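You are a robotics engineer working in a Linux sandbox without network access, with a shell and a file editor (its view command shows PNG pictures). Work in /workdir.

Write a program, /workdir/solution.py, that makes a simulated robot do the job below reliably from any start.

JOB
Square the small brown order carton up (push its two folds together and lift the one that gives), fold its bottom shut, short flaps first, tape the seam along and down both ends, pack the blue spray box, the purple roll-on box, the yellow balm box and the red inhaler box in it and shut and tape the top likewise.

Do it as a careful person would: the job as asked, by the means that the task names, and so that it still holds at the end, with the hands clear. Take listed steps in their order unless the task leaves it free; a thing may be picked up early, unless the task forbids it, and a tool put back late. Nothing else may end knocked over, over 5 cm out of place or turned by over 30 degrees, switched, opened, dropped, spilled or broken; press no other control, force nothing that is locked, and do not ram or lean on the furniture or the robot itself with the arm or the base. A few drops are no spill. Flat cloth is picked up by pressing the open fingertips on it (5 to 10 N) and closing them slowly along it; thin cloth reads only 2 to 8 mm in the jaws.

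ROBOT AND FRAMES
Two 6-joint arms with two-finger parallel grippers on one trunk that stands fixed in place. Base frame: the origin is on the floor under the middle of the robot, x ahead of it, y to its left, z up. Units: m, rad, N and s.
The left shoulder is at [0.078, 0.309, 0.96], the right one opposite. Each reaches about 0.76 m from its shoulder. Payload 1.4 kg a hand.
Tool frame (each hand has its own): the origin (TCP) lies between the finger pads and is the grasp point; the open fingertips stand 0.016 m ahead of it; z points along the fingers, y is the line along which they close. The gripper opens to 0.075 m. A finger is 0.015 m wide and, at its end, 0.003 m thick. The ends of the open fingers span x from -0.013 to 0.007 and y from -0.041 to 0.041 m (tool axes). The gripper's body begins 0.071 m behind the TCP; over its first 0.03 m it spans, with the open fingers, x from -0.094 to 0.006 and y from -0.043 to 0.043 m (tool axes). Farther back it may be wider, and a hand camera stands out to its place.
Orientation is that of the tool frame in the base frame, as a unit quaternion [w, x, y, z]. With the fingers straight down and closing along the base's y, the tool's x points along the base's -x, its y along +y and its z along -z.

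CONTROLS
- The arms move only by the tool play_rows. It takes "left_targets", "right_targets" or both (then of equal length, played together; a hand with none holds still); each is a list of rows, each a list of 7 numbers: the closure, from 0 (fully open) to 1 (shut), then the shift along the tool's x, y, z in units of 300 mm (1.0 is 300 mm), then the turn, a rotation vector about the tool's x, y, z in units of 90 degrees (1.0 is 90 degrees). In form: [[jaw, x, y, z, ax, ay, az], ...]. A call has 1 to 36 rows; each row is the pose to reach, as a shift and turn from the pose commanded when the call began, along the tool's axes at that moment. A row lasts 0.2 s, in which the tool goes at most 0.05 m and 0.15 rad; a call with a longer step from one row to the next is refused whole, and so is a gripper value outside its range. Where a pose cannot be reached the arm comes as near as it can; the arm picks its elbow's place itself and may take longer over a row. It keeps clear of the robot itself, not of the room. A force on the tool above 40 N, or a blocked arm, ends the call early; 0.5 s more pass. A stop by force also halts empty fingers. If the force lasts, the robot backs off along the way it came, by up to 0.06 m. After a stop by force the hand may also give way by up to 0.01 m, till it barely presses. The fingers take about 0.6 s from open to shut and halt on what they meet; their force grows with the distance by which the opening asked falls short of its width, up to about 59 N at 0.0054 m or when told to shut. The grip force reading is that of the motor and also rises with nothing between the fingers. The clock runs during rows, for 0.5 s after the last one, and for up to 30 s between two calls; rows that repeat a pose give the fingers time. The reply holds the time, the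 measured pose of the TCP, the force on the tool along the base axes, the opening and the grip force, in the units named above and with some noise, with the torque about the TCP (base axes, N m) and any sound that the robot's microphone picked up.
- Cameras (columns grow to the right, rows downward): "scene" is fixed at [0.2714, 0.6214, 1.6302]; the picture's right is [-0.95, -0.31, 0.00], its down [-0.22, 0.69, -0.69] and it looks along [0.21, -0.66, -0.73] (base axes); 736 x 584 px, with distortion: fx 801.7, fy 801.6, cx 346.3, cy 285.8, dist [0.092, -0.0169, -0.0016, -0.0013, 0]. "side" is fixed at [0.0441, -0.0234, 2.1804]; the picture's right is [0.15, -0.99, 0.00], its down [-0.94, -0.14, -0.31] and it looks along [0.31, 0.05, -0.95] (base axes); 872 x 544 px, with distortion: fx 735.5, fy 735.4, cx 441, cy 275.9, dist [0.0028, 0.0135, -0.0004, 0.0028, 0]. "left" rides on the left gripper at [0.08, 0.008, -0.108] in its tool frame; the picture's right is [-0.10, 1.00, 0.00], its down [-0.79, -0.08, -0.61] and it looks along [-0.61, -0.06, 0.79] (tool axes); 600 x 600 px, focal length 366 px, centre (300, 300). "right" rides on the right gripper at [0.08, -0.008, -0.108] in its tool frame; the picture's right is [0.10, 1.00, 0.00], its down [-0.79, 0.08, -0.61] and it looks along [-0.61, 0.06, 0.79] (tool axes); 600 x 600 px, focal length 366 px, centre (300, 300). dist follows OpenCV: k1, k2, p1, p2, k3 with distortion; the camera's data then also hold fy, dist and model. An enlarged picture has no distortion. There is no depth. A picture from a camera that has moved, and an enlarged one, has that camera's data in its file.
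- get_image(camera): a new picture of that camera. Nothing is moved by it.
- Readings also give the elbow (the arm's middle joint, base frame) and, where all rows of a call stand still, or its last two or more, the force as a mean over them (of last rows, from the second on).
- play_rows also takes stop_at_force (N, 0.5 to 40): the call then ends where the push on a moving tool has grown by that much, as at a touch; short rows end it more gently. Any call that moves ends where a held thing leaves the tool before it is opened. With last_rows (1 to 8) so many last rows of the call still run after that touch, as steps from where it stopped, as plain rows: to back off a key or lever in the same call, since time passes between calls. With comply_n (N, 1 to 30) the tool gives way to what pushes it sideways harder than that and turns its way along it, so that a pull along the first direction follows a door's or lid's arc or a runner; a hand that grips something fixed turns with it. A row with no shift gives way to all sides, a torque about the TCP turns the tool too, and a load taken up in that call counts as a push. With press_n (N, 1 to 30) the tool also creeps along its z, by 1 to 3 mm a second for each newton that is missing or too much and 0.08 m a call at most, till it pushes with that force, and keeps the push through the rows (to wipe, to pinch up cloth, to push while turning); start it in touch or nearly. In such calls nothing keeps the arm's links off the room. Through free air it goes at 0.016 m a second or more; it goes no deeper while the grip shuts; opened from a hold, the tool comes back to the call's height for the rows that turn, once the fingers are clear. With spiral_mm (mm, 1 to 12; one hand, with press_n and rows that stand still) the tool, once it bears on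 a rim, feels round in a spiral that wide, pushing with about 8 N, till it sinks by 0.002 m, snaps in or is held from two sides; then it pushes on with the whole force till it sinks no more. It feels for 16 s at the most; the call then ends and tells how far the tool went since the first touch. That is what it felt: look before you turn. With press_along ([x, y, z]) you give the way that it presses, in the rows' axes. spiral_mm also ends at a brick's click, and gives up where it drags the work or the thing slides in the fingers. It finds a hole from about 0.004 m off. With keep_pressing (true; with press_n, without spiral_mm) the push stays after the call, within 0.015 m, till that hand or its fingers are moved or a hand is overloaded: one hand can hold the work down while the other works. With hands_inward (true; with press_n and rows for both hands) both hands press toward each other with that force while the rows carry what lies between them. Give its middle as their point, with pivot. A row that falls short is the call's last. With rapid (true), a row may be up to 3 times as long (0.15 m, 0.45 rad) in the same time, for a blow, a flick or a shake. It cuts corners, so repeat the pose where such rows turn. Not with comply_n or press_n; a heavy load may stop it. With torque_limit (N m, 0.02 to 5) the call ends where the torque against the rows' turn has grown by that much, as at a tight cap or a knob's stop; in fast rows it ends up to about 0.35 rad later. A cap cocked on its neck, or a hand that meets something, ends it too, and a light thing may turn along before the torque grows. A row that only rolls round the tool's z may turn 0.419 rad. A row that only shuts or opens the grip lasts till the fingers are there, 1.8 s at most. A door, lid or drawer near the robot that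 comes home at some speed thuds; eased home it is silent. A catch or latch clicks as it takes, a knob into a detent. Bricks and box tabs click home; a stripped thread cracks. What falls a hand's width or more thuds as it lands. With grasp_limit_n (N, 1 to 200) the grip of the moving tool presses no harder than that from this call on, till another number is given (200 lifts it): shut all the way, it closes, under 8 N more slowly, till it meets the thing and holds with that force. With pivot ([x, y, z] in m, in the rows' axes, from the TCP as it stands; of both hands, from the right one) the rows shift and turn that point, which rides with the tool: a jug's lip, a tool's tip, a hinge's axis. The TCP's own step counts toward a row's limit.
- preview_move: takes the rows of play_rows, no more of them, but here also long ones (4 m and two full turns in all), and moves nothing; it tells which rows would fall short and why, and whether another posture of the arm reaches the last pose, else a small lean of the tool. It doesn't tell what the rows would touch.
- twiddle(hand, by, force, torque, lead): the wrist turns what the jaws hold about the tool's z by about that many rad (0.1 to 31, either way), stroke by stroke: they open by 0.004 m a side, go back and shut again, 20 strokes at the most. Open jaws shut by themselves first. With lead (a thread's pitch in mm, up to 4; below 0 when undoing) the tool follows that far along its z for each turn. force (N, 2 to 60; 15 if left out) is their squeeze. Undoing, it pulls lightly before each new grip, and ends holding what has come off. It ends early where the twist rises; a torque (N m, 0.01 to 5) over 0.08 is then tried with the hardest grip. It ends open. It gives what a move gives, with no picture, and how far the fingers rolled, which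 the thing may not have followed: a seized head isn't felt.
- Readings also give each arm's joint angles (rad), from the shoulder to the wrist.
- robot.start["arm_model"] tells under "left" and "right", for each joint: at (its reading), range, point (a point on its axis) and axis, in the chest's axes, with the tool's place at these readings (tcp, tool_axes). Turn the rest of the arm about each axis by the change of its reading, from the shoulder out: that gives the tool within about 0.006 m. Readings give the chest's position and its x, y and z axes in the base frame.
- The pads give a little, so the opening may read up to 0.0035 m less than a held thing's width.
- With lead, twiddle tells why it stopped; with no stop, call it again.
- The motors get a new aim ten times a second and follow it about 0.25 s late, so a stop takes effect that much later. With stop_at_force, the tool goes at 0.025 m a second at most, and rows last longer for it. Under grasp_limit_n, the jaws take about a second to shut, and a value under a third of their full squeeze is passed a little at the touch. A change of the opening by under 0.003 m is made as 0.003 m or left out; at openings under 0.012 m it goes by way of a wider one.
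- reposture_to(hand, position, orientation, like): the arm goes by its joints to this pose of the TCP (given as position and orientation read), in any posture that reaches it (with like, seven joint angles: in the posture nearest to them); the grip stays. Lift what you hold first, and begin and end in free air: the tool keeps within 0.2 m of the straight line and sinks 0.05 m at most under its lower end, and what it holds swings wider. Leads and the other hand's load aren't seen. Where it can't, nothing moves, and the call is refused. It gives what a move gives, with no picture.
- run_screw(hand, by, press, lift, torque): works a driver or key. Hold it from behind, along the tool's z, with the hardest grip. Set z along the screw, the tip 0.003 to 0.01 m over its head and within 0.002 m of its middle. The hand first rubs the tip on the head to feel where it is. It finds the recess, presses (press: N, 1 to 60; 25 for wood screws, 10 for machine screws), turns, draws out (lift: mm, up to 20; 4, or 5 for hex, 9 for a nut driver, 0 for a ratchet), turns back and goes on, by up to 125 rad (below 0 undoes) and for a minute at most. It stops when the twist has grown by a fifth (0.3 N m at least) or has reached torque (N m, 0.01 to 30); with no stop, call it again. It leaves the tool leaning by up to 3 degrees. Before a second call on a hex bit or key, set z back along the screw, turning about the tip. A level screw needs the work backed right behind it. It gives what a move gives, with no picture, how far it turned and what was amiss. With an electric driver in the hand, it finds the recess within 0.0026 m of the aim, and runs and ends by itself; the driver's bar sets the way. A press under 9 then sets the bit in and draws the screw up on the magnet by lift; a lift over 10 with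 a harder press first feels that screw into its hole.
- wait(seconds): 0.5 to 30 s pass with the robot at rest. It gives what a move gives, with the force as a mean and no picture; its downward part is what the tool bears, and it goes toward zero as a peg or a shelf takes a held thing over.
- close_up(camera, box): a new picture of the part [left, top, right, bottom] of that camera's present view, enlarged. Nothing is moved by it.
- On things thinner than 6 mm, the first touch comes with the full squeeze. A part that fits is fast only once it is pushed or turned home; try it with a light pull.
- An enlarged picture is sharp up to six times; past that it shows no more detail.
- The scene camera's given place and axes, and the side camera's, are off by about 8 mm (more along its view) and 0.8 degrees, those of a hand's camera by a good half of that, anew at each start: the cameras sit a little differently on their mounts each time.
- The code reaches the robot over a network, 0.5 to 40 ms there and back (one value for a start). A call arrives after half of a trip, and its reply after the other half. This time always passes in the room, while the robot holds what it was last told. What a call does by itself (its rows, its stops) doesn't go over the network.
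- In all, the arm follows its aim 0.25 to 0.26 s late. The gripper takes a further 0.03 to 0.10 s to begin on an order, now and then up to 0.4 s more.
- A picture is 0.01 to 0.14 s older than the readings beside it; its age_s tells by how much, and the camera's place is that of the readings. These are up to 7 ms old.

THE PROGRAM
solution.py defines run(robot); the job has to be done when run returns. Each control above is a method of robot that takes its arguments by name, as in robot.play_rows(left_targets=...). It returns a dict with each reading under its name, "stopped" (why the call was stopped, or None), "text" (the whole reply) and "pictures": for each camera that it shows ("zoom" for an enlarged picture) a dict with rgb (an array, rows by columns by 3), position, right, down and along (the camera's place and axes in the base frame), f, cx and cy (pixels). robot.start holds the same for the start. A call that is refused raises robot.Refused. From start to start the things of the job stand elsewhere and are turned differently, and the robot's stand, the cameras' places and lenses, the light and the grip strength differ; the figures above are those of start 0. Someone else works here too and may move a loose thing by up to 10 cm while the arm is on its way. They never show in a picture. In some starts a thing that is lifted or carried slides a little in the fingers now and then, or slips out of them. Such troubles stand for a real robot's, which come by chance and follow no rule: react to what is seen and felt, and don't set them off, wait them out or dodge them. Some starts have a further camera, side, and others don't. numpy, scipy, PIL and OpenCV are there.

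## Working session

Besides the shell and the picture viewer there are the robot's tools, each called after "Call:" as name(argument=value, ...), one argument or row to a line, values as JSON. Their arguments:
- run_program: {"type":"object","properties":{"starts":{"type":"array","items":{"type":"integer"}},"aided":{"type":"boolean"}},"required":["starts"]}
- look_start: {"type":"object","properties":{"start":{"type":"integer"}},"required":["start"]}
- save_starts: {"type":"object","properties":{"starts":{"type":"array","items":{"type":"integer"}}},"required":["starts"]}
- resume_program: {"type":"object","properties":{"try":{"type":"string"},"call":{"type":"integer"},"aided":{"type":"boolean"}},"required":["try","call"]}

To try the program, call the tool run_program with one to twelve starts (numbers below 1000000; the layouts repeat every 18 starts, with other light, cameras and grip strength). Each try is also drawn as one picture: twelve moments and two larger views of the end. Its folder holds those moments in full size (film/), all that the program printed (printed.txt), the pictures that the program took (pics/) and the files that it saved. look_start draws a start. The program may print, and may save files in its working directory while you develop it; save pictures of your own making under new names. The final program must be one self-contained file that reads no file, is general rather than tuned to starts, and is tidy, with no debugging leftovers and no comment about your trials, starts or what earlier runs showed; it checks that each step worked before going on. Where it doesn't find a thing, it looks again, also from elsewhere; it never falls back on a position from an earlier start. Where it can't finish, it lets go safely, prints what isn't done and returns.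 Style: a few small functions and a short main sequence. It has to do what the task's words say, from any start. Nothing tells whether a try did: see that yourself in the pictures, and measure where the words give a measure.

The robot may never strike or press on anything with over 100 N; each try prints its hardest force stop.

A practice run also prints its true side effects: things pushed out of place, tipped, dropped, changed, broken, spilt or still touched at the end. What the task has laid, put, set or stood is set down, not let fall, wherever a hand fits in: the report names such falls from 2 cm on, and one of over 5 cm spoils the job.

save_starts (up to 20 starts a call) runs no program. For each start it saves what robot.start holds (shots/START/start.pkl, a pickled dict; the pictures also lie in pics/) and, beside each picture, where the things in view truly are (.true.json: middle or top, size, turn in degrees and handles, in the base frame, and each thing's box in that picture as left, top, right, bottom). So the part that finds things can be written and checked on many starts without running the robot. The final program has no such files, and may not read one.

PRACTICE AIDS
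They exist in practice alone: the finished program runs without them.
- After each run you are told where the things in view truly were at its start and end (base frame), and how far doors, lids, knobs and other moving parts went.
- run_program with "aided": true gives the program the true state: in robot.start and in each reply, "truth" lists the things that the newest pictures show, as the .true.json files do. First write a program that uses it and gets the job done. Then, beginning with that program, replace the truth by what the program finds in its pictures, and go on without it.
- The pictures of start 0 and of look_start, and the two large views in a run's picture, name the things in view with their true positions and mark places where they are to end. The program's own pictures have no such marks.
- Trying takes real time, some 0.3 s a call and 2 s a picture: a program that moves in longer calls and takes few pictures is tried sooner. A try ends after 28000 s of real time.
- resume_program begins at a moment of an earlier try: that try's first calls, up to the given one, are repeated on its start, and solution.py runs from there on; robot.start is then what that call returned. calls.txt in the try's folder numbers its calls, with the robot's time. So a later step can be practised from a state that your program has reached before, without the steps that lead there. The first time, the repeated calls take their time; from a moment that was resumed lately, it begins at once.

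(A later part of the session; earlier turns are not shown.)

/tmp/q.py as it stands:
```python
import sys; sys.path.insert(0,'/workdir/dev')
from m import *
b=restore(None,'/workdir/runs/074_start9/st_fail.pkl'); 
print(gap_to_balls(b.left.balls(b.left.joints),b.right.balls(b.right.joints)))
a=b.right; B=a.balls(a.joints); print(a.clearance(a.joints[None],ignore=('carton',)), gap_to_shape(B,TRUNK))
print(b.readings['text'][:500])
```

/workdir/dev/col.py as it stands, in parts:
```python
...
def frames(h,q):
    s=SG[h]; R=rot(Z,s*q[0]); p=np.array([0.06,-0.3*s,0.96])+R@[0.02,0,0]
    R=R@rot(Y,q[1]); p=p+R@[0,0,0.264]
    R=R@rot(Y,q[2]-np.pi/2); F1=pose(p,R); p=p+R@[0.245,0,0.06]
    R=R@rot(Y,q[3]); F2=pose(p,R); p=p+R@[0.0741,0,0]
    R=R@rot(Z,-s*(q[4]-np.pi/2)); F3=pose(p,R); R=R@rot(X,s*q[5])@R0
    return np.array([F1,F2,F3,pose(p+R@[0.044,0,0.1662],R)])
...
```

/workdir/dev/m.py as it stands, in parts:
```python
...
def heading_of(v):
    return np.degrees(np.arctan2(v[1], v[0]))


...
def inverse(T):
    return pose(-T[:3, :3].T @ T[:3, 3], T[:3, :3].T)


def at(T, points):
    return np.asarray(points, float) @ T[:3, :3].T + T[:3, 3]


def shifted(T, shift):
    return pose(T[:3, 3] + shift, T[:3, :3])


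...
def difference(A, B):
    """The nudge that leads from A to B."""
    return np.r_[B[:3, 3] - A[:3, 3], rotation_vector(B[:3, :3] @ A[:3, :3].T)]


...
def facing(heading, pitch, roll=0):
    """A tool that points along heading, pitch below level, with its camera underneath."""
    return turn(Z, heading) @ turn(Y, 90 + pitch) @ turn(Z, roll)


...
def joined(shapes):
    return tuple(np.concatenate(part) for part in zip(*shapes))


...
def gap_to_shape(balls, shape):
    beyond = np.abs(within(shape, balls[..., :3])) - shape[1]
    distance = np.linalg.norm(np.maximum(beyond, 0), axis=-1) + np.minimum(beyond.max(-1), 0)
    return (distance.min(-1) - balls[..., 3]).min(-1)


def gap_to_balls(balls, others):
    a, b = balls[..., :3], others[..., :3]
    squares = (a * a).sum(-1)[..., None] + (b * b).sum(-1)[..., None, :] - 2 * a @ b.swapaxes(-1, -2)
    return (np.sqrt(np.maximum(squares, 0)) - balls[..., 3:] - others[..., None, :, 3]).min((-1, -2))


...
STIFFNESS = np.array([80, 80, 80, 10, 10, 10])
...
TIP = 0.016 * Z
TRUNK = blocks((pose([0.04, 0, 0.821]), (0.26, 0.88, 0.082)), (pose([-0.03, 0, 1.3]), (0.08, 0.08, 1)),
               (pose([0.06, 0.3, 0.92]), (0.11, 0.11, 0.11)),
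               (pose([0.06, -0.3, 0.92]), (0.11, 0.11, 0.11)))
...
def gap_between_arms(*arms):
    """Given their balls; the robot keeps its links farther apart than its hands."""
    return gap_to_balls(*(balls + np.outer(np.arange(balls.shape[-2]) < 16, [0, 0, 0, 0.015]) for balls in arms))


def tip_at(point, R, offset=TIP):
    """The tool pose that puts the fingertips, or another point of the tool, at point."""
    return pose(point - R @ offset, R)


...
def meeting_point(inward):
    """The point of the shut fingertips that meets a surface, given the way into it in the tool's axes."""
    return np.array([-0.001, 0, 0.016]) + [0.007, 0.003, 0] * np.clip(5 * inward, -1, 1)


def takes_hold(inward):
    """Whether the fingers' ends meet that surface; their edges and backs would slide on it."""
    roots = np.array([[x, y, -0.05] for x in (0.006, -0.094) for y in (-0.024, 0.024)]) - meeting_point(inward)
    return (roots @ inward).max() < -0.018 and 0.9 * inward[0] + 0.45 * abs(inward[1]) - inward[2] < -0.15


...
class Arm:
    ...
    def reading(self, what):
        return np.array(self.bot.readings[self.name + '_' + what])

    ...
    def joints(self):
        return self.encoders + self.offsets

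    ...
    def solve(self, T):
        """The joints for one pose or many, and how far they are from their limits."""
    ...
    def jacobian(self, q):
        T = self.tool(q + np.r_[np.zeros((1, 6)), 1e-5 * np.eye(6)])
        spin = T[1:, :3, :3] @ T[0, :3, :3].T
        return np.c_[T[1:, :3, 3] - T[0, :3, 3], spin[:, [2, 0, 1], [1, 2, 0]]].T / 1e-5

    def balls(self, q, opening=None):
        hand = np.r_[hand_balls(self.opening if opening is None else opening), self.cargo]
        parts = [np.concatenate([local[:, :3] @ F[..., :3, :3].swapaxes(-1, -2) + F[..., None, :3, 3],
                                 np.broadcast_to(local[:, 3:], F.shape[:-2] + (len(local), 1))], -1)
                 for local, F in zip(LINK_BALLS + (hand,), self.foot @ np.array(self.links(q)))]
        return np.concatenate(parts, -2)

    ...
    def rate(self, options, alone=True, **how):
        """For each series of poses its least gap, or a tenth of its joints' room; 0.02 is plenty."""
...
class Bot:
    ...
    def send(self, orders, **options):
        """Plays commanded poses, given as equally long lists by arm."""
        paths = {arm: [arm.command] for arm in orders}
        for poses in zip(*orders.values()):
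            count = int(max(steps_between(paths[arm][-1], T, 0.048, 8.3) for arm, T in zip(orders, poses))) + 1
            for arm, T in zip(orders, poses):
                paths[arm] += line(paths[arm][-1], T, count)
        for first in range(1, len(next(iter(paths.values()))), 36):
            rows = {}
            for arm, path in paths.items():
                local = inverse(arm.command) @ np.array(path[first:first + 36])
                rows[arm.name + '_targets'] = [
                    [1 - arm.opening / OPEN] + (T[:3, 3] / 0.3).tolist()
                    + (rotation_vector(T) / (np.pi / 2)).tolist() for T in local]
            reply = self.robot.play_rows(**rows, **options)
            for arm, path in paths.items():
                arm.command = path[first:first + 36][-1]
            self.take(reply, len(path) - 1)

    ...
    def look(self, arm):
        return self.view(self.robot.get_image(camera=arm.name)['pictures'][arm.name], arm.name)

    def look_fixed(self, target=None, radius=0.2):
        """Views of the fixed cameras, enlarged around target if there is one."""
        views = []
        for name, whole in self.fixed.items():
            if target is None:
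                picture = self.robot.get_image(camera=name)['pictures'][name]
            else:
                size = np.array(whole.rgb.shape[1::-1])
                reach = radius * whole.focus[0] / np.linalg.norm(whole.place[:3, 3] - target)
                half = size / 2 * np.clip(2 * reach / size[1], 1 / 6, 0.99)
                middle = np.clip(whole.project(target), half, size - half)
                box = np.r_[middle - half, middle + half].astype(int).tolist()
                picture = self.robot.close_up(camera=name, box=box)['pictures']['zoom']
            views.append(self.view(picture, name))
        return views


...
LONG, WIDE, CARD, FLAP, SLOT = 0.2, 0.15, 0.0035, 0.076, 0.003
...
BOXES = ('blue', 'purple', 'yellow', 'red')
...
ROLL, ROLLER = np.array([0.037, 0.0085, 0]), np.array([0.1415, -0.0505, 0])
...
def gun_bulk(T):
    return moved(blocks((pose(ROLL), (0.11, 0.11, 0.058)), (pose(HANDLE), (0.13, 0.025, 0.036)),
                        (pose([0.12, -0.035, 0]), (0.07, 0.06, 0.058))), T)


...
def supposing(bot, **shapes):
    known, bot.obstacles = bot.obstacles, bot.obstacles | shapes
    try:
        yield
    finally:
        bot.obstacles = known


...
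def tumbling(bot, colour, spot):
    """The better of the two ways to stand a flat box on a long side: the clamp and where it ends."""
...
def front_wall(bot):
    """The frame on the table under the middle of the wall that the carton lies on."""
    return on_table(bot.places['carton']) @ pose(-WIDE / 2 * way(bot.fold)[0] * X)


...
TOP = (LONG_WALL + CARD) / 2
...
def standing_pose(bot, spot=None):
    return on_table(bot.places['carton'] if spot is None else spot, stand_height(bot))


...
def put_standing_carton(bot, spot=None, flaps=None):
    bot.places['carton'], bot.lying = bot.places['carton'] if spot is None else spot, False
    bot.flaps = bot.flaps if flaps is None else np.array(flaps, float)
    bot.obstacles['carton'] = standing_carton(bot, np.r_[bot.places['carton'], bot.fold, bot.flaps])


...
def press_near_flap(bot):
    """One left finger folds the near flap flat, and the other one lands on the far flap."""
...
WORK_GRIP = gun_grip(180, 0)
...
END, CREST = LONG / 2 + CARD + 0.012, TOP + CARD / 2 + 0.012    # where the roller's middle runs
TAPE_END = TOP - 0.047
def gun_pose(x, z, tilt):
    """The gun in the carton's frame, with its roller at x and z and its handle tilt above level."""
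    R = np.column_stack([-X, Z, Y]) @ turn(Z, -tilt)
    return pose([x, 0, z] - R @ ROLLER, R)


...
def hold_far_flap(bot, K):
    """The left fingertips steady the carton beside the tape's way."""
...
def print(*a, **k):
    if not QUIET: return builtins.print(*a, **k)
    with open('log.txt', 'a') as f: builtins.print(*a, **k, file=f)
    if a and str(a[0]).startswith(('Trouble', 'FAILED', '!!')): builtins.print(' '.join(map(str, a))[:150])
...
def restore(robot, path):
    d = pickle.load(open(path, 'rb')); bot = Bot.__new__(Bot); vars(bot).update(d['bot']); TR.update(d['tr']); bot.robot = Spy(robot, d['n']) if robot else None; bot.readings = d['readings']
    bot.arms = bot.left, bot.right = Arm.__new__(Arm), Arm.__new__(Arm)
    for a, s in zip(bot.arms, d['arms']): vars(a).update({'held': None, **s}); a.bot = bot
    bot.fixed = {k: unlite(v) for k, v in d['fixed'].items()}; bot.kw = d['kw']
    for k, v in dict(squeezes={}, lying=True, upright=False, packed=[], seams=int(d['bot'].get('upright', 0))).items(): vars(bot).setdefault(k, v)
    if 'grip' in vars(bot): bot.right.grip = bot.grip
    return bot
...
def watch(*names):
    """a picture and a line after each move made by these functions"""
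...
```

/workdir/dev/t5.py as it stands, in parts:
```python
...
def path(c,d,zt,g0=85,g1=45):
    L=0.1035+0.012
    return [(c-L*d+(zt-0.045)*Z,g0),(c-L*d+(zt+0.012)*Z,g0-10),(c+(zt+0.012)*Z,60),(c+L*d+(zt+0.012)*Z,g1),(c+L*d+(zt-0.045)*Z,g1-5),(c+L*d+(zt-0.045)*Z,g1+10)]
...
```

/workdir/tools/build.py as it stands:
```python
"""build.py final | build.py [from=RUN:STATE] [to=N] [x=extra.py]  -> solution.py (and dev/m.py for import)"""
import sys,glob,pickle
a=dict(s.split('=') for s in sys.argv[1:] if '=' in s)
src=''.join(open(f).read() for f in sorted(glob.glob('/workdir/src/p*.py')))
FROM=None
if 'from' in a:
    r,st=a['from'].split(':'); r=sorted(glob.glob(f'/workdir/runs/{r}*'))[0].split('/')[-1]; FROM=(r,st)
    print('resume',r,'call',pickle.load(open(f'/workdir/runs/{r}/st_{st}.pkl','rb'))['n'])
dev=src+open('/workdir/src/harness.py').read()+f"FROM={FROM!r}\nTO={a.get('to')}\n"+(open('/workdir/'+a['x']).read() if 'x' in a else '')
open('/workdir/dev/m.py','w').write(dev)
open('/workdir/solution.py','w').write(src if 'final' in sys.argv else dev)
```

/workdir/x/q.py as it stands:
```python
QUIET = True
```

```bash
cd /workdir && cat > /tmp/t2.py <<'E'
import sys,glob; sys.path.insert(0,'/workdir/dev')
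from q import *
for run,n in (('109_start6','c499'),('109_start7','c734'),('107_start16','c415'),('107_start16','c881')):
    bot=restore(None,f'/workdir/runs/{run}/st_{n}.pkl'); K=standing_pose(bot); left,right=bot.arms
    got=[]
    left.travel=lambda T,o: got.append(T); left.move=lambda *a,**k: None; left.settle=lambda **k: None; left.press=lambda f,T,**k: got.append(T)
    hold_far_flap(bot,K); T=got[1]; q=left.solve(T)[0]; B=left.balls(q,0); L=inverse(K)@T
    print(run,n,bot.places['carton'],'tip',at(L,TIP).round(3),'z',L[:3,2].round(2),'heading',round(heading_of(L[:3,2])),'y',L[:3,1].round(2),q.round(2))
    for place in ((-0.01,CREST,78),(0.025,CREST,65),(0.06,CREST,51),(0.088,CREST,40),(END,CREST,37),(END,TAPE_END,36),(END+0.04,TAPE_END,42)):
        G=K@gun_pose(*place); qr=right.solve(G@WORK_GRIP)[0]; C=right.balls(qr,0.024)
        g=[gap_to_shape(B[k:k+1],gun_bulk(G)) for k in range(len(B))]
        print('   ',np.round(place,3),'gun %.0f (ball %d) fore-gun %.0f fore-arm %.0f arms %.0f'%(min(g)*1000,np.argmin(g),min(g[4:11])*1000,gap_to_balls(B[4:11],C)*1000,gap_to_balls(B,C)*1000),'fore-carton %.0f'%(1000*gap_to_shape(B[4:11],bot.obstacles['carton'])), 'trunk %.0f'%(1000*gap_to_shape(B,TRUNK)))
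E
python3 /tmp/t2.py | sed 's/  */ /g'; sed -n '560,592p' runs/109_start6/calls.txt | cut -c1-16 | tr '\n' ';'
```

```text
109_start6 c499 [ 0.421 -0.175 125.313] tip [ 0.039 -0.05 0.059] z [-0.58 0.58 -0.57] heading 135 y [ 0.41 -0.41 -0.82] [0.55 0.96 0.93 0.77 0.7 0.62]
 [-0.01 0.068 78. ] gun 38 (ball 23) fore-gun 163 fore-arm 173 arms 144 fore-carton 174 trunk 32
 [ 0.025 0.068 65. ] gun 18 (ball 23) fore-gun 122 fore-arm 126 arms 121 fore-carton 174 trunk 32
 [ 0.06 0.068 51. ] gun 18 (ball 23) fore-gun 78 fore-arm 91 arms 91 fore-carton 174 trunk 32
 [ 0.088 0.068 40. ] gun 18 (ball 22) fore-gun 40 fore-arm 77 arms 77 fore-carton 174 trunk 32
 [ 0.116 0.068 37. ] gun 17 (ball 22) fore-gun 31 fore-arm 67 arms 67 fore-carton 174 trunk 32
 [ 0.116 0.008 36. ] gun 17 (ball 22) fore-gun 56 fore-arm 101 arms 73 fore-carton 174 trunk 32
 [ 0.156 0.008 42. ] gun 17 (ball 22) fore-gun 43 fore-arm 89 arms 69 fore-carton 174 trunk 32
109_start7 c734 [ 0.415 -0.176 128.421] tip [ 0.024 -0.05 0.059] z [-0.58 0.58 -0.57] heading 135 y [ 0.41 -0.41 -0.82] [0.56 0.97 0.91 0.71 0.73 0.71]
 [-0.01 0.068 78. ] gun 26 (ball 23) fore-gun 157 fore-arm 168 arms 139 fore-carton 172 trunk 25
 [ 0.025 0.068 65. ] gun 18 (ball 23) fore-gun 119 fore-arm 124 arms 119 fore-carton 172 trunk 25
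 [ 0.06 0.068 51. ] gun 21 (ball 23) fore-gun 84 fore-arm 94 arms 92 fore-carton 172 trunk 25
 [ 0.088 0.068 40. ] gun 17 (ball 22) fore-gun 50 fore-arm 82 arms 82 fore-carton 172 trunk 25
 [ 0.116 0.068 37. ] gun 17 (ball 22) fore-gun 44 fore-arm 73 arms 73 fore-carton 172 trunk 25
 [ 0.116 0.008 36. ] gun 17 (ball 22) fore-gun 65 fore-arm 105 arms 85 fore-carton 172 trunk 25
 [ 0.156 0.008 42. ] gun 17 (ball 22) fore-gun 54 fore-arm 94 arms 81 fore-carton 172 trunk 25
107_start16 c415 [ 0.409 -0.18 128.579] tip [ 0.049 -0.052 0.06 ] z [-0.51 0.4 -0.77] heading 142 y [ 0.21 -0.8 -0.56] [0.66 0.86 0.89 0.91 1.03 0.28]
 [-0.01 0.068 78. ] gun 46 (ball 29) fore-gun 142 fore-arm 142 arms 101 fore-carton 207 trunk 29
 [ 0.025 0.068 65. ] gun 21 (ball 23) fore-gun 87 fore-arm 92 arms 83 fore-carton 207 trunk 29
 [ 0.06 0.068 51. ] gun 18 (ball 23) fore-gun 55 fore-arm 76 arms 75 fore-carton 207 trunk 29
 [ 0.088 0.068 40. ] gun 21 (ball 22) fore-gun 39 fore-arm 72 arms 72 fore-carton 207 trunk 29
 [ 0.116 0.068 37. ] gun 17 (ball 22) fore-gun 33 fore-arm 71 arms 71 fore-carton 207 trunk 29
 [ 0.116 0.008 36. ] gun 17 (ball 22) fore-gun 72 fore-arm 112 arms 65 fore-carton 207 trunk 29
 [ 0.156 0.008 42. ] gun 17 (ball 22) fore-gun 54 fore-arm 99 arms 81 fore-carton 207 trunk 29
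107_start16 c881 [ 0.416 -0.172 129.075] tip [ 0.019 -0.052 0.06 ] z [-0.51 0.4 -0.77] heading 142 y [ 0.21 -0.8 -0.56] [0.65 1.05 0.84 0.78 1.04 0.28]
 [-0.01 0.068 78. ] gun 24 (ball 23) fore-gun 120 fore-arm 120 arms 94 fore-carton 203 trunk 20
 [ 0.025 0.068 65. ] gun 18 (ball 23) fore-gun 78 fore-arm 81 arms 75 fore-carton 203 trunk 20
 [ 0.06 0.068 51. ] gun 21 (ball 24) fore-gun 46 fore-arm 73 arms 73 fore-carton 203 trunk 20
 [ 0.088 0.068 40. ] gun 17 (ball 22) fore-gun 43 fore-arm 76 arms 76 fore-carton 203 trunk 20
 [ 0.116 0.068 37. ] gun 17 (ball 22) fore-gun 46 fore-arm 80 arms 77 fore-carton 203 trunk 20
 [ 0.116 0.008 36. ] gun 17 (ball 22) fore-gun 96 fore-arm 128 arms 89 fore-carton 203 trunk 20
 [ 0.156 0.008 42. ] gun 17 (ball 22) fore-gun 82 fore-arm 115 arms 86 fore-carton 203 trunk 20
560 985.7 s play;561 986.8 s play;562 987.6 s play;563 990.6 s play;564 991.5 s play;565 992.4 s play;566 993.7 s play;567 995.5 s play;568 998.4 s play;569 999.7 s play;570 1000.6 s pla;571 1001.5 s pla;572 1003.1 s pla;573 1007.7 s pla;574 1012.2 s pla;575 1013.1 s pla;576 1016.9 s pla;577 1018.6 s pla;578 1019.5 s pla;579 1020.5 s pla;580 1022.6 s pla;581 1024.5 s pla;582 1025.5 s pla;583 1026.5 s pla;584 1027.8 s pla;585 1030.5 s pla;586 1032.0 s pla;587 1034.3 s pla;588 1035.7 s pla;589 1037.8 s pla;590 1044.3 s pla;591 1053.4 s pla;592 1055.8 s pla;
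```

```bash
cd /workdir && cat > /tmp/t3.py <<'E'
import sys,glob; sys.path.insert(0,'/workdir/dev')
from q import *
bot=restore(None,'/workdir/runs/109_start6/st_c499.pkl'); left,right=bot.arms
for spot,up in (([0.421,-0.175,125.3],0),([0.415,-0.17,128],0),([0.415,-0.17,134],0),([0.461,-0.183,128],0),([0.39,-0.15,128],0),([0.415,-0.17,128],1),([0.461,-0.183,128],1)):
    bot.places['carton']=np.array(spot); bot.upright=bool(up); K=standing_pose(bot); put_standing_carton(bot)
    ch=[(x,y,h,p,s) for x in (-0.04,-0.02,0,0.02,0.04,0.055) for y in (-0.052,-0.06) for h in (150,142,135,128,120,112,104) for p,s in ((60,0),(50,0),(50,-60),(45,-90),(35,-90),(60,-90)) if takes_hold(-facing(h,p,s)[2])]
    holds=np.array([K@tip_at([x,y,TOP+CARD/2],R,meeting_point(-R[2])) for x,y,h,p,s in ch for R in [facing(h,p,s)]])
    way_on=[K@gun_pose(*place) for place in ((0,CREST,78),(0.085,CREST,42),(END,TOP,40),(END,CREST,37),(END,TAPE_END,38))]
    G=joined([gun_bulk(g) for g in way_on])
    with supposing(bot,gun=G): sc=left.rate(np.array([[shifted(T,0.025*Z),T] for T in holds]),ignore=('carton',),opening=0)
    q=left.solve(holds)[0]; B=left.balls(q,0); link=gap_to_shape(B[:,:16],G)
    ok=np.flatnonzero(sc>0.004); ok=ok[np.argsort(-link[ok])]
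    print(spot,up,len(ok),[(ch[k],round(link[k]*1000),round(sc[k]*1000)) for k in ok[:5]])
bot.places['carton']=np.array([0.421,-0.175,125.3]); bot.upright=False; K=standing_pose(bot); R=facing(135,35,-90)
B=left.balls(left.solve(K@tip_at([0.04,-0.052,TOP+CARD/2],R,meeting_point(-R[2])))[0],0)
G=K@gun_pose(0.088,CREST,40); print(np.c_[at(inverse(K),B[4:16,:3]),[gap_to_shape(B[k:k+1],gun_bulk(G)) for k in range(4,16)]].round(3)); print(at(inverse(K)@G,np.array([[-0.14,-0.017,0],ROLL])))
E
python3 /tmp/t3.py | sed 's/  */ /g'
```

```text
[0.421, -0.175, 125.3] 0 12 [((0.055, -0.06, 142, 35, -90), 41, 9), ((0.04, -0.06, 142, 35, -90), 33, 9), ((0.055, -0.06, 135, 35, -90), 33, 20), ((0.04, -0.06, 135, 35, -90), 32, 16), ((0.055, -0.052, 135, 35, -90), 31, 17)]
[0.415, -0.17, 128] 0 27 [((0.055, -0.06, 142, 35, -90), 54, 9), ((0.04, -0.06, 142, 35, -90), 48, 9), ((0.055, -0.06, 135, 35, -90), 47, 20), ((0.04, -0.06, 128, 35, -90), 46, 9), ((0.055, -0.052, 135, 35, -90), 45, 17)]
[0.415, -0.17, 134] 0 54 [((0.055, -0.06, 135, 35, -90), 83, 20), ((0.055, -0.06, 142, 35, -90), 81, 9), ((0.055, -0.052, 135, 35, -90), 80, 17), ((0.04, -0.06, 142, 35, -90), 79, 9), ((0.04, -0.06, 135, 35, -90), 76, 20)]
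[0.461, -0.183, 128] 0 3 [((0.055, -0.06, 142, 35, -90), 42, 9), ((0.055, -0.052, 135, 35, -90), 35, 7), ((0.04, -0.06, 142, 35, -90), 35, 9)]
[0.39, -0.15, 128] 0 58 [((0.055, -0.06, 142, 35, -90), 58, 9), ((0.04, -0.06, 142, 35, -90), 51, 9), ((0.055, -0.06, 135, 35, -90), 49, 20), ((0.055, -0.052, 135, 35, -90), 48, 17), ((0.055, -0.06, 120, 35, -90), 42, 17)]
[0.415, -0.17, 128] 1 49 [((0.055, -0.06, 142, 35, -90), 71, 9), ((0.04, -0.06, 142, 35, -90), 63, 9), ((0.055, -0.06, 135, 35, -90), 61, 20), ((0.055, -0.052, 135, 35, -90), 60, 17), ((0.04, -0.06, 135, 35, -90), 53, 20)]
[0.461, -0.183, 128] 1 10 [((0.055, -0.06, 142, 35, -90), 55, 9), ((0.04, -0.06, 142, 35, -90), 44, 9), ((0.055, -0.06, 135, 35, -90), 42, 20), ((0.055, -0.052, 135, 35, -90), 40, 17), ((0.04, -0.06, 135, 35, -90), 35, 9)]
[[ 0.338 -0.091 0.284 0.04 ]
 [ 0.308 -0.103 0.275 0.045]
 [ 0.278 -0.116 0.267 0.058]
 [ 0.249 -0.129 0.258 0.072]
 [ 0.219 -0.141 0.25 0.086]
 [ 0.189 -0.154 0.241 0.093]
 [ 0.16 -0.167 0.233 0.104]
 [ 0.146 -0.172 0.228 0.103]
 [ 0.1 -0.192 0.199 0.123]
 [ 0.057 -0.21 0.197 0.143]
 [ 0.123 -0.195 0.172 0.128]
 [ 0.105 -0.178 0.155 0.111]]
[[ 0.282 0. 0.275]
 [ 0.13 -0. 0.181]]
```

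```bash
cd /workdir && cat src/p6*.py; sed -n '320,380p;484,503p' runs/109_start7/calls.txt | cut -c1-22 | sed 's/ s / /; s/play_rows/p/; s/get_image/i/; s/close_up/c/' | tr '\n' ';'
```

```text
# ---------------------------------------------------------------------------- squaring the carton

def free_spot_near(bot, ideal, inside, gap, *sizes):
    """The spot nearest to ideal that is so far on the table, with rectangles round it off other things."""
    shifts = np.array(sorted(itertools.product(np.arange(-0.15, 0.151, 0.005), repeat=2), key=np.linalg.norm))
    spots = ideal + np.c_[shifts, np.zeros(len(shifts))]
    gaps, insides = np.min([footing(bot, spots, size, ('carton',)) for size in sizes], 0)
    return spots[np.minimum(np.minimum(gaps - gap, insides - inside), 0).argmax()]


def bring_carton_back(bot):
    slide_carton(bot, free_spot_near(bot, [0.385, -0.21, -105], 0.115, 0.012, FLAT_CARTON), 0.012, 5)


def front_wall(bot):
    """The frame on the table under the middle of the wall that the carton lies on."""
    return on_table(bot.places['carton']) @ pose(-WIDE / 2 * way(bot.fold)[0] * X)


def lying_spot(front, fold):
    return spot_of(front @ pose(WIDE / 2 * way(fold)[0] * X))


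def put_lying_carton(bot, spot, fold):
    bot.places['carton'], bot.fold, bot.obstacles['carton'] = spot, fold, lying_carton(spot, fold, bot.seams)
    bot.lying, bot.upright, bot.flaps = True, bot.seams > 0, np.zeros(4)


def fit_lying_carton(bot, spot, fold, views, reach):
    return Fit(bot, lambda x: lying_carton(x[:3], x[3], bot.seams), np.r_[spot, fold], [0.02, 0.02, 8, 15], views,
               CARD_AND_TAPE, reach, others_than(bot, 'carton'))


def accept_lying_carton(bot, fit):
    if fit.quality > 0.55 and fit.support > 80 and (fit.doubt < [0.002, 0.002, 1, 2]).all():
        put_lying_carton(bot, fit.x[:3], fit.x[3])
        return True


def carton_views(bot, slopes):
    """Views of the carton from both hands, which keep well off it, and from the fixed cameras."""
    check(not any(arm.busy for arm in bot.arms), 'the carton is not where it should be')
    middle, views = on_table(bot.places['carton'], 0.08)[:3, 3], []
    rest(*bot.arms)
    for arm in bot.arms:
        with contextlib.suppress(Trouble):
            views.append(look_at(arm, middle, distances=(0.33, 0.5), slopes=slopes, margin=0.09))
        rest(arm)
    return views + bot.look_fixed()


def lying_fits(bot, views):
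    """Fits of the lying carton, begun where it was and wherever else the views suggest."""
    front, spot = front_wall(bot), bot.places['carton']
    for fold in (90,) if bot.seams else (2, 30, 55, 85):
        size = (LONG + WIDE * way(fold)[0], LONG_WALL + FLAP * (1 if bot.seams else 2), CARD + WIDE * way(fold)[1])
        found = locate(views, CARD_AND_TAPE, size, Map(spot[:2], (0.3, 0.3)), np.arange(-180, 0, 6))[1]
        starts = [lying_spot(front, fold)]
        for heading in found[2] + np.array((0, 90, 180, -90) if bot.seams else (0,)):
            starts.append(np.r_[found[:2], heading] + FLAP / 2 * bool(bot.seams) * way(heading + 90))
        yield from (fit_lying_carton(bot, start, fold, views, 0.04) for start in starts)


def track_lying_carton(bot, *arms):
    """Finds where the carton lies on its front wall, and how far it is open."""
    views = [bot.look(arm) for arm in arms] + bot.look_fixed(at(front_wall(bot), 0.05 * Z), 0.28)
    if not accept_lying_carton(bot, fit_lying_carton(bot, bot.places['carton'], bot.fold, views, 0.03)):
        fits = lying_fits(bot, views + carton_views(bot, (35, 80)))
        check(accept_lying_carton(bot, max(fits, key=lambda fit: fit.support)), 'the lying carton is not clearly seen')


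def right_fold(fold):
    """Where the right fold is in the front wall's frame."""
    return LONG / 2 * X + CARD * Z + WIDE * way(fold)[[0, 2, 1]]


def fold_tool(arm, front, points, leans, spins, offset=TIP, opening=0, touch=()):
    """Poses that bring the fingertips to points, leaning away from the carton."""
    choices = list(itertools.product(leans, spins, (0, 12, 22, 32) if arm.side > 0 else (12, 22)))
    options = [[front @ tip_at(point, turn(Z, spin) @ turn(Y, lean) @ facing(90, 90 - tilt), offset) for point in points]
               for lean, spin, tilt in choices]
    costs = [1e-4 * (abs(lean - leans[0]) + abs(spin) + tilt) for lean, spin, tilt in choices]
    return arm.choose(options, costs, ignore=('carton', 'table'), opening=opening,
                      touch=joined([arm.bot.obstacles['table'], *touch]))


def feel_table(arm, T, outward):
    """Brings the fingertips down on the table a little outward of T; gives T at the height felt."""
    beside = shifted(T, 0.015 * outward)
    arm.travel(arm.raised(shifted(beside, 0.01 * outward), 0.035), 0)
    arm.move(shifted(beside, 0.012 * Z))
    arm.settle()
    arm.press(-3 * Z, shifted(beside, -0.002 * Z), step=0.003)
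    return shifted(T, (arm.place - T)[2, 3] * Z)


def back_left_fold(bot):
    """The left fingertips become a stop for the left fold."""
    front = front_wall(bot)
    leaning = lying_carton(lying_spot(front, 103), 103)
    stop = fold_tool(bot.left, front, [-LONG / 2 * X], (-52, -47), (15, -15, 30, -30), touch=[leaning])[0]
    stop = feel_table(bot.left, stop, -front[:3, 0])
    bot.left.press(-2 * Z, shifted(stop, -0.006 * front[:3, 0]), step=0.003)
    return stop


def push_folds(bot, height):
    """Pushes the folds together and lifts the right one, whose fingertip starts at height."""
    (left, right), front, folds = bot.arms, front_wall(bot), (2, 10, 20, 30, 45, 60)
    u, lifts = front[:3, 0], fold_tool(right, front, [right_fold(fold) for fold in folds], (30, 22), (15, -15, 30, -30))
    stop = back_left_fold(bot)
    level = feel_table(right, shifted(lifts[0], -right_fold(2)[2] * Z), u)
    lifts = {fold: shifted(T, ((level - lifts[0])[2, 3] + height) * Z) for fold, T in zip(folds, lifts)}
    right.press(0 * Z, shifted(lifts[2], 0.015 * u), shifted(lifts[2], 0.008 * u), step=0.003)
    right.settle(tolerance=0.0007)

    def push(fold, force):
        bot.move({left: [stop], right: [lifts[fold]]}, step=0.005, angle=3, pushes={
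            left: (force * u - 3 * Z, TIP), right: (-force * (u + np.tan(np.radians(0.55 * (fold - 2))) * Z), TIP)})

    for fold, force in ((2, 3), (2, 8), (2, 13), (2, 18), (10, 19), (20, 17), (30, 13)):
        push(fold, force)
    gives = np.linalg.norm(at(right.place, TIP) - at(left.place, TIP)) < LONG + WIDE - 0.002
    for fold, force in ((45, 9), (60, 7), (45, 3)) if gives else ((20, 13), (10, 13), (2, 8)):
        push(fold, force)
    away = {left: shifted(stop, -0.04 * u + 0.003 * Z), right: shifted(right.goal, 0.06 * u)}
    bot.move({arm: [T, arm.raised(T, 0.06)] for arm, T in away.items()}, step=0.012,
             pushes={arm: (0 * Z, TIP) for arm in bot.arms})
    put_lying_carton(bot, lying_spot(front, 25 if gives else 2), 25 if gives else 2)


def overfold(bot, seconds):
    """Takes the walls far past square and holds them there, since their creases spring back.

    The right fingers straddle the right fold. Past square they press it down, and the left
    hand gets out of the way.
    """
    (left, right), front, opening = bot.arms, front_wall(bot), 0.02
    folds = [bot.fold] + [fold for fold in (40, 55, 70, 85) if fold > bot.fold + 5] + [100, 112, 124, 135]
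    points = [right_fold(fold) - 0.018 * X + (CARD + np.interp(fold, (60, 90), (0.004, 0))) * Z for fold in folds]
    upper_tip = TIP + opening / 2 * Y
    path = fold_tool(right, front, points, (30, 38, 22), (0, 15, -15), upper_tip, opening)
    u, stop = front[:3, 0], back_left_fold(bot)
    right.travel(shifted(path[0], 0.02 * u + 0.03 * Z), opening)
    right.move(shifted(path[0], 0.01 * u + 0.002 * Z), step=0.008)
    right.settle()
    for fold, T in zip(folds, path):
        inward, down = np.interp(fold, (85, 100, 112), (4, 3, 2)), np.interp(fold, (70, 100, 112, 135), (0, 9, 8, 2))
        backing = (stop, inward * u - 3 * Z) if fold < 105 else (shifted(stop, -0.002 * (fold - 85) * u + 0.006 * Z), 0 * Z)
        bot.move({left: [backing[0]], right: [T]}, step=0.006,
                 pushes={left: (backing[1], TIP), right: (-inward * u - down * Z, upper_tip)})
    left.move(left.raised(shifted(left.goal, -0.04 * u), 0.08))
    for _ in range(seconds // 10):
        bot.wait(10)
    right.press(0 * Z, *path[-2:-5:-1], point=upper_tip, step=0.01)
    right.move(right.raised(shifted(path[-4], 0.05 * u), 0.04), step=0.012)
    put_lying_carton(bot, lying_spot(front, 85), 85)


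def square_carton(bot):
    heights, times = [0.008, 0.0095, 0.007, 0.011], [20, 40, 80, 120, 120]
    while bot.fold < 87 and heights and times:
        if bot.fold < 10:
            bring_carton_back(bot)
            push_folds(bot, heights.pop(0))
        else:
            overfold(bot, times.pop(0))
        bot.wait(2)
        track_lying_carton(bot, *bot.arms)
    check(82 < bot.fold < 98, 'the carton does not stay square')

320 590.7 c;321 592.9 p;322 595.8 p;323 596.0 i;324 596.4 c;325 596.8 c;326 599.4 p;327 600.9 p;328 602.2 p;329 603.2 p;330 604.1 p;331 605.0 p;332 606.6 p;333 607.9 p;334 610.5 p;335 611.8 p;336 613.6 p;337 615.1 p;338 615.3 i;339 615.7 c;340 616.0 c;341 623.6 p;342 624.8 p;343 625.7 p;344 626.6 p;345 627.5 p;346 629.7 p;347 631.6 p;348 636.8 p;349 637.9 p;350 638.8 p;351 639.7 p;352 640.6 p;353 642.8 p;354 645.7 p;355 646.6 p;356 647.5 p;357 648.5 p;358 650.1 p;359 651.4 p;360 652.8 p;361 654.1 p;362 656.2 p;363 658.6 p;364 661.0 p;365 663.7 p;366 666.5 p;367 669.5 p;368 673.2 p;369 675.9 wait;370 676.2 i;371 676.5 i;372 676.9 c;373 677.2 c;374 684.6 p;375 688.1 p;376 689.2 p;377 690.3 p;378 690.5 i;379 690.8 i;380 703.3 p;484 889.0 p;485 893.1 p;486 895.8 wait;487 896.0 i;488 896.4 i;489 896.7 c;490 897.1 c;491 899.3 p;492 900.5 p;493 901.4 p;494 902.3 p;495 903.2 p;496 905.4 p;497 907.3 p;498 909.0 p;499 910.5 p;500 911.5 p;501 913.3 p;502 914.2 reposture_;503 915.1 reposture_;
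```

```bash
cd /workdir && grep -h -A1 "^!!" runs/103_start*/printed.txt runs/097_start*/printed.txt | grep -v "^--" | paste - - | grep -i "force\|block\|reach" | cut -c1-230; python3 - <<'E'
import sys,glob; sys.path.insert(0,'/workdir/dev')
from q import *
bot=restore(None,'/workdir/runs/109_start7/st_c503.pkl'); F=front_wall(bot)
for a in bot.arms: print(a.name,(at(inverse(F)@a.place,TIP)*1000).round(1),a.reading('contact_force'),a.joints.round(2),(inverse(F)@a.place)[:3,2].round(2))
for n in ('c185','c136'):
    bot=restore(None,f'/workdir/runs/109_start8/st_{n}.pkl'); print({k:v.round(3) for k,v in bot.places.items() if k in BOXES})
    for a in bot.arms: print(a.name,(at(a.place,TIP)*1000).round(1),a.reading('contact_force'),a.joints.round(2),a.place[:3,2].round(2))
    L,R=[a.balls(a.joints) for a in bot.arms]; print('gap',gap_between_arms(L,R),gap_to_balls(L,R))
E
grep -n "stopped in row\|NOTE" runs/109_start8/log.txt | head -3 | cut -c1-100
```

```text
!! call 588 free_hands:2490 withdraw:2481 send:485 take:495	Trouble: a move ended early: out of reach
!! call 509 shut_and_tape:2335 fold_flaps:2118 press_near_flap:2096 roll_long_flap:2043 approach:1870 travel:418 send:485 take:495	Trouble: a move ended early: stopped in row 2 (right hand): the force on the tool passed its limit 
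!! call 415 square_carton:1788 push_folds:1745 push:1741 send:485 take:495	Trouble: a move ended early: stopped in row 3 (left hand): the force on the tool passed its limit at 40 N (the readings are from after the stop); the comma
!! call 486 square_carton:1788 push_folds:1745 push:1741 send:485 take:495	Trouble: a move ended early: stopped in row 3 (left hand): the force on the tool passed its limit at 40 N (the readings are from after the stop); the comma
!! call 126 store_boxes:1620 tumble:1430 play:1376 squeeze:1367 send:485 take:495	Trouble: a move ended early: stopped in row 6 (left hand): the arm was blocked (hand on something outside); the commanded pose is now the measured o
!! call 398 square_carton:1788 push_folds:1735 feel_table:1716 press:397 send:485 take:495	Trouble: a move ended early: out of reach
!! call 443 square_carton:1788 push_folds:1735 feel_table:1716 press:397 send:485 take:495	Trouble: a move ended early: out of reach
!! call 429 shut_and_tape:2295 fold_flaps:2074 press_near_flap:2058 settle:380 settle:512 send:472 take:480	Trouble: a move ended early: out of reach
!! call 371 shut_and_tape:2295 fold_flaps:2073 press_far_flap:2037 slip_off:2016 set_jaws:393 send:472 take:480	Trouble: a move ended early: out of reach
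!! call 417 shut_and_tape:2295 fold_flaps:2073 press_far_flap:2037 slip_off:2016 set_jaws:393 send:472 take:480	Trouble: a move ended early: out of reach
left [-109.1    2.2    1. ] [ 1.3  0.  -0.1] [ 0.45  0.97  1.73 -0.13  0.75  0.45] [ 0.8   0.18 -0.58]
right [221.1  -3.   61.4] [ 0.  -0.4  0.5] [-0.48  0.57  1.94  0.83  1.04 -0.32] [-0.54 -0.01 -0.84]
{'blue': array([ 0.618,  0.129, 18.909]), 'purple': array([  0.484,   0.077, -60.459]), 'yellow': array([  0.429,  -0.085, -39.749]), 'red': array([  0.603,  -0.11 , -36.346])}
left [436.3 -13.6 824.3] [-0.4 -0.1  1. ] [ 0.72  0.49  1.93  0.12  1.36 -1.06] [ 0.29 -0.52 -0.81]
right [490.  -77.3 836.6] [ 0.  -0.5 -0.3] [ 0.21  0.8   1.44  0.58  0.71 -0.36] [ 0.05  0.79 -0.61]
gap 0.032223173126309006 0.032223173126309006
{'blue': array([ 0.618,  0.128, 18.862]), 'purple': array([  0.484,   0.076, -60.537]), 'yellow': array([  0.429,  -0.085, -39.825]), 'red': array([  0.602,  -0.109, -36.098])}
left [429.8  52.1 858.9] [-1.  -0.2  3. ] [ 0.93  0.58  1.72  0.55  2.21 -0.78] [ 0.62  0.18 -0.76]
right [ 207.2 -260.5  913.8] [1.1 1.8 0.9] [ 0.52  0.06  2.09  1.39  1.6  -0.84] [-0.31 -0.22 -0.93]
gap -0.022039161232725257 0.007960838767274742
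10:   NOTE 136 ['left hand out of reach, approached as far as the arm can: row 24 (row 24: the arm w
15:   NOTE 183 ['stopped in row 6 (left hand): the arm was blocked (hand on something outside); the 
17:Trouble: a move ended early: stopped in row 6 (left hand): the arm was blocked (hand on something
```

```bash
cd /workdir && python3 - <<'E'
import sys,glob; sys.path.insert(0,'/workdir/dev')
from q import *
bot=restore(None,'/workdir/runs/109_start8/st_c185.pkl')
clamp,end=tumbling(bot,'yellow',bot.places['yellow']); print(clamp.score,end)
for a in bot.arms:
    for k in range(2,8):
        T=clamp.paths[a][k]; q=a.solve(T)[0]; J=a.jacobian(q); ax=clamp.frames[k][:3,0]*(1 if clamp.frames[k][1,0]>0 else -1); f=4.5*a.side*ax+0.75*Z
        s=J.T@np.r_[f,np.cross(T[:3,:3]@clamp.pads[a],f)]/STIFFNESS
        print(a.name,k,q.round(2),'strain %.0f mm'%(1000*np.linalg.norm(J[:3]@s)),s.round(2),'err',(1000*(at(a.place,clamp.pads[a])-at(T,clamp.pads[a]))).round(0), np.degrees(difference(T,a.place)[3:]).round(0))
E
sed -n '172,186p' runs/109_start8/calls.txt | cut -c1-22 | tr '\n' ';'; ls runs/109_start8/pics | sed -n '100,125p' | grep png | tr '\n' ' '
```

```text
0.015317852671171986 [  0.467  -0.04  140.251]
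left 2 [ 1.18  0.87  1.65  0.23  2.24 -1.04] strain 30 mm [-0.01 -0.01 -0.02 -0.09  0.02 -0.01] err [41. 49. 56.] [-34.  29.  -1.]
left 3 [ 1.12  0.74  1.74  0.2   2.08 -1.03] strain 34 mm [-0.01 -0.01 -0.02 -0.1   0.02 -0.01] err [37. 44. 37.] [-27.  23.  -1.]
left 4 [ 1.01  0.6   1.84  0.16  1.86 -1.03] strain 39 mm [-0.   -0.01 -0.02 -0.11  0.01 -0.01] err [27. 32. 19.] [-18.  15.  -1.]
left 5 [ 0.87  0.52  1.91  0.13  1.61 -1.04] strain 43 mm [-0.   -0.01 -0.02 -0.11  0.01 -0.01] err [14. 17.  7.] [-9.  8. -1.]
left 6 [ 0.72  0.49  1.94  0.1   1.36 -1.05] strain 45 mm [-0.   -0.01 -0.02 -0.11  0.01 -0.01] err [-1. -1.  3.] [ 1. -0. -1.]
left 7 [ 0.6   0.52  1.95  0.07  1.16 -1.05] strain 44 mm [-0.   -0.01 -0.02 -0.11  0.   -0.01] err [-12. -14.   8.] [ 7. -6. -1.]
right 2 [ 0.12  0.78  1.73  0.44  0.69 -0.51] strain 30 mm [ 0.02  0.    0.01  0.07 -0.07  0.02] err [44. 50. 58.] [ 1. -1. -0.]
right 3 [ 0.13  0.75  1.69  0.49  0.69 -0.5 ] strain 29 mm [ 0.02  0.    0.01  0.07 -0.07  0.02] err [40. 45. 39.] [ 1. -1. -0.]
right 4 [ 0.16  0.74  1.62  0.54  0.7  -0.46] strain 29 mm [ 0.02  0.    0.01  0.07 -0.07  0.02] err [31. 33. 21.] [ 1. -1. -0.]
right 5 [ 0.19  0.76  1.53  0.57  0.71 -0.42] strain 29 mm [ 0.02  0.    0.01  0.06 -0.07  0.02] err [18. 17.  9.] [ 1. -1. -0.]
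right 6 [ 0.22  0.81  1.43  0.6   0.72 -0.37] strain 30 mm [ 0.02  0.    0.01  0.06 -0.07  0.02] err [ 3. -0.  5.] [ 1. -1. -0.]
right 7 [ 0.24  0.87  1.35  0.59  0.72 -0.34] strain 30 mm [ 0.03  0.    0.01  0.06 -0.07  0.02] err [ -8. -14.  11.] [ 1. -1. -0.]
172 384.2 s play_rows;173 385.1 s play_rows;174 387.2 s play_rows;175 388.1 s play_rows;176 389.0 s play_rows;177 390.0 s play_rows;178 391.4 s play_rows;179 392.7 s play_rows;180 394.5 s play_rows;181 396.4 s play_rows;182 398.4 s play_rows;183 400.9 s play_rows;184 401.9 s reposture_;185 402.9 s reposture_;186 404.3 s play_rows;139_zoom.png 141_right.png 158_right.png 159_zoom.png 160_zoom.png 162_right.png 181_scene.png 182_side.png 183_zoom.png 184_zoom.png 186_right.png 187_scene.png 188_side.png 
```

```bash
cd /workdir && cat > x/c.py <<'E'
watch('slip_off','roll_long_flap','press_near_flap')
def extra(bot):
    global approach
    old=approach; approach=lambda bot,s: standing_pose(bot)
    press_near_flap(bot); approach=old
E
python3 tools/build.py from=109_start8:q711 x=x/c.py
```

```text
resume 109_start8 call 711
```

Call:
resume_program(
  try="109_start8",
  call=711,
  aided=true,
)

```text
start 8: the program ran to its end; ended at 1273 s after 8 calls; force stops 0; side effects: none; picture: runs/110_start8/film.png
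truly, at the start (base frame, m): small brown order carton middle [0.291, -0.22, 0.742], turned -118.0 degrees; blue spray box middle [0.626, 0.125, 0.757], turned -161.0 degrees; small brown order carton inside top [0.249, -0.198, 0.818], turned -118.0 degrees; purple roll-on box middle [0.493, 0.074, 0.757], turned 119.0 degrees; yellow balm box middle [0.438, -0.086, 0.757], turned 140.0 degrees; red inhaler box middle [0.578, -0.117, 0.757], turned 53.0 degrees; small brown order carton left wall middle [0.303, -0.198, 0.748], turned to 2.0 degrees (shut 90.0, open 0.0); small brown order carton left top flap middle [0.38, -0.239, 0.748], turned to 0.0 degrees (shut 90.0, open 0.0); small brown order carton front top flap middle [0.371, -0.263, 0.742], turned to 0.0 degrees (shut 90.0, open 0.0); small brown order carton left bottom flap middle [0.225, -0.157, 0.748], turned to 0.0 degrees (shut 90.0, open 0.0); small brown order carton front bottom flap middle [0.21, -0.177, 0.742], turned to 0.0 degrees (shut 90.0, open 0.0); small brown order carton back wall middle [0.22, -0.352, 0.751], turned to 178.0 degrees (shut 90.0, open 0.0); small brown order carton back top flap middle [0.301, -0.395, 0.751], turned to 0.0 degrees (shut 90.0, open 0.0); small brown order carton back bottom flap middle [0.14, -0.309, 0.751], turned to 0.0 degrees (shut 90.0, open 0.0); carton leaflet middle [0.678, -0.233, 0.873], turned -135.0 degrees; red tape gun middle [0.09, -0.545, 0.769], turned -35.0 degrees
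truly, at the end (base frame, m): 
truly, parts that move: small brown order carton left wall turns from 90 (shut) to 0 (open) degrees: 2 at the start, 2 to 2 on the way, 2 at the end; small brown order carton left top flap turns from 90 (shut) to 0 (open) degrees: 0 at the start, 0 to 0 on the way, 0 at the end; small brown order carton front top flap turns from 90 (shut) to 0 (open) degrees: 0 at the start, 0 to 0.1 on the way, 0.1 at the end; small brown order carton left bottom flap turns from 90 (shut) to 0 (open) degrees: 0 at the start, 0 to 0 on the way, 0 at the end; small brown order carton front bottom flap turns from 90 (shut) to 0 (open) degrees: 0 at the start, 0 to 0.1 on the way, 0.1 at the end; small brown order carton back wall turns from 90 (shut) to 0 (open) degrees: 178 at the start, 178 to 178 on the way, 178 at the end; small brown order carton back top flap turns from 90 (shut) to 0 (open) degrees: 0 at the start, 0 to 0 on the way, 0 at the end; small brown order carton back bottom flap turns from 90 (shut) to 0 (open) degrees: 0 at the start, 0 to 0 on the way, 0 at the end
713 roll_long_fl_2046 l[-32 -6 33] r[11 46 -48] c None 
718 roll_long_fl_2048 l[2 3 2] r[11 46 -48] c None 
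FAILED at call 719 run:2624 extra:2756 press_near_flap:2101 roll_long_flap:2050 Trouble('a long flap was not gripped')
== state fail call 719 t=1273
```

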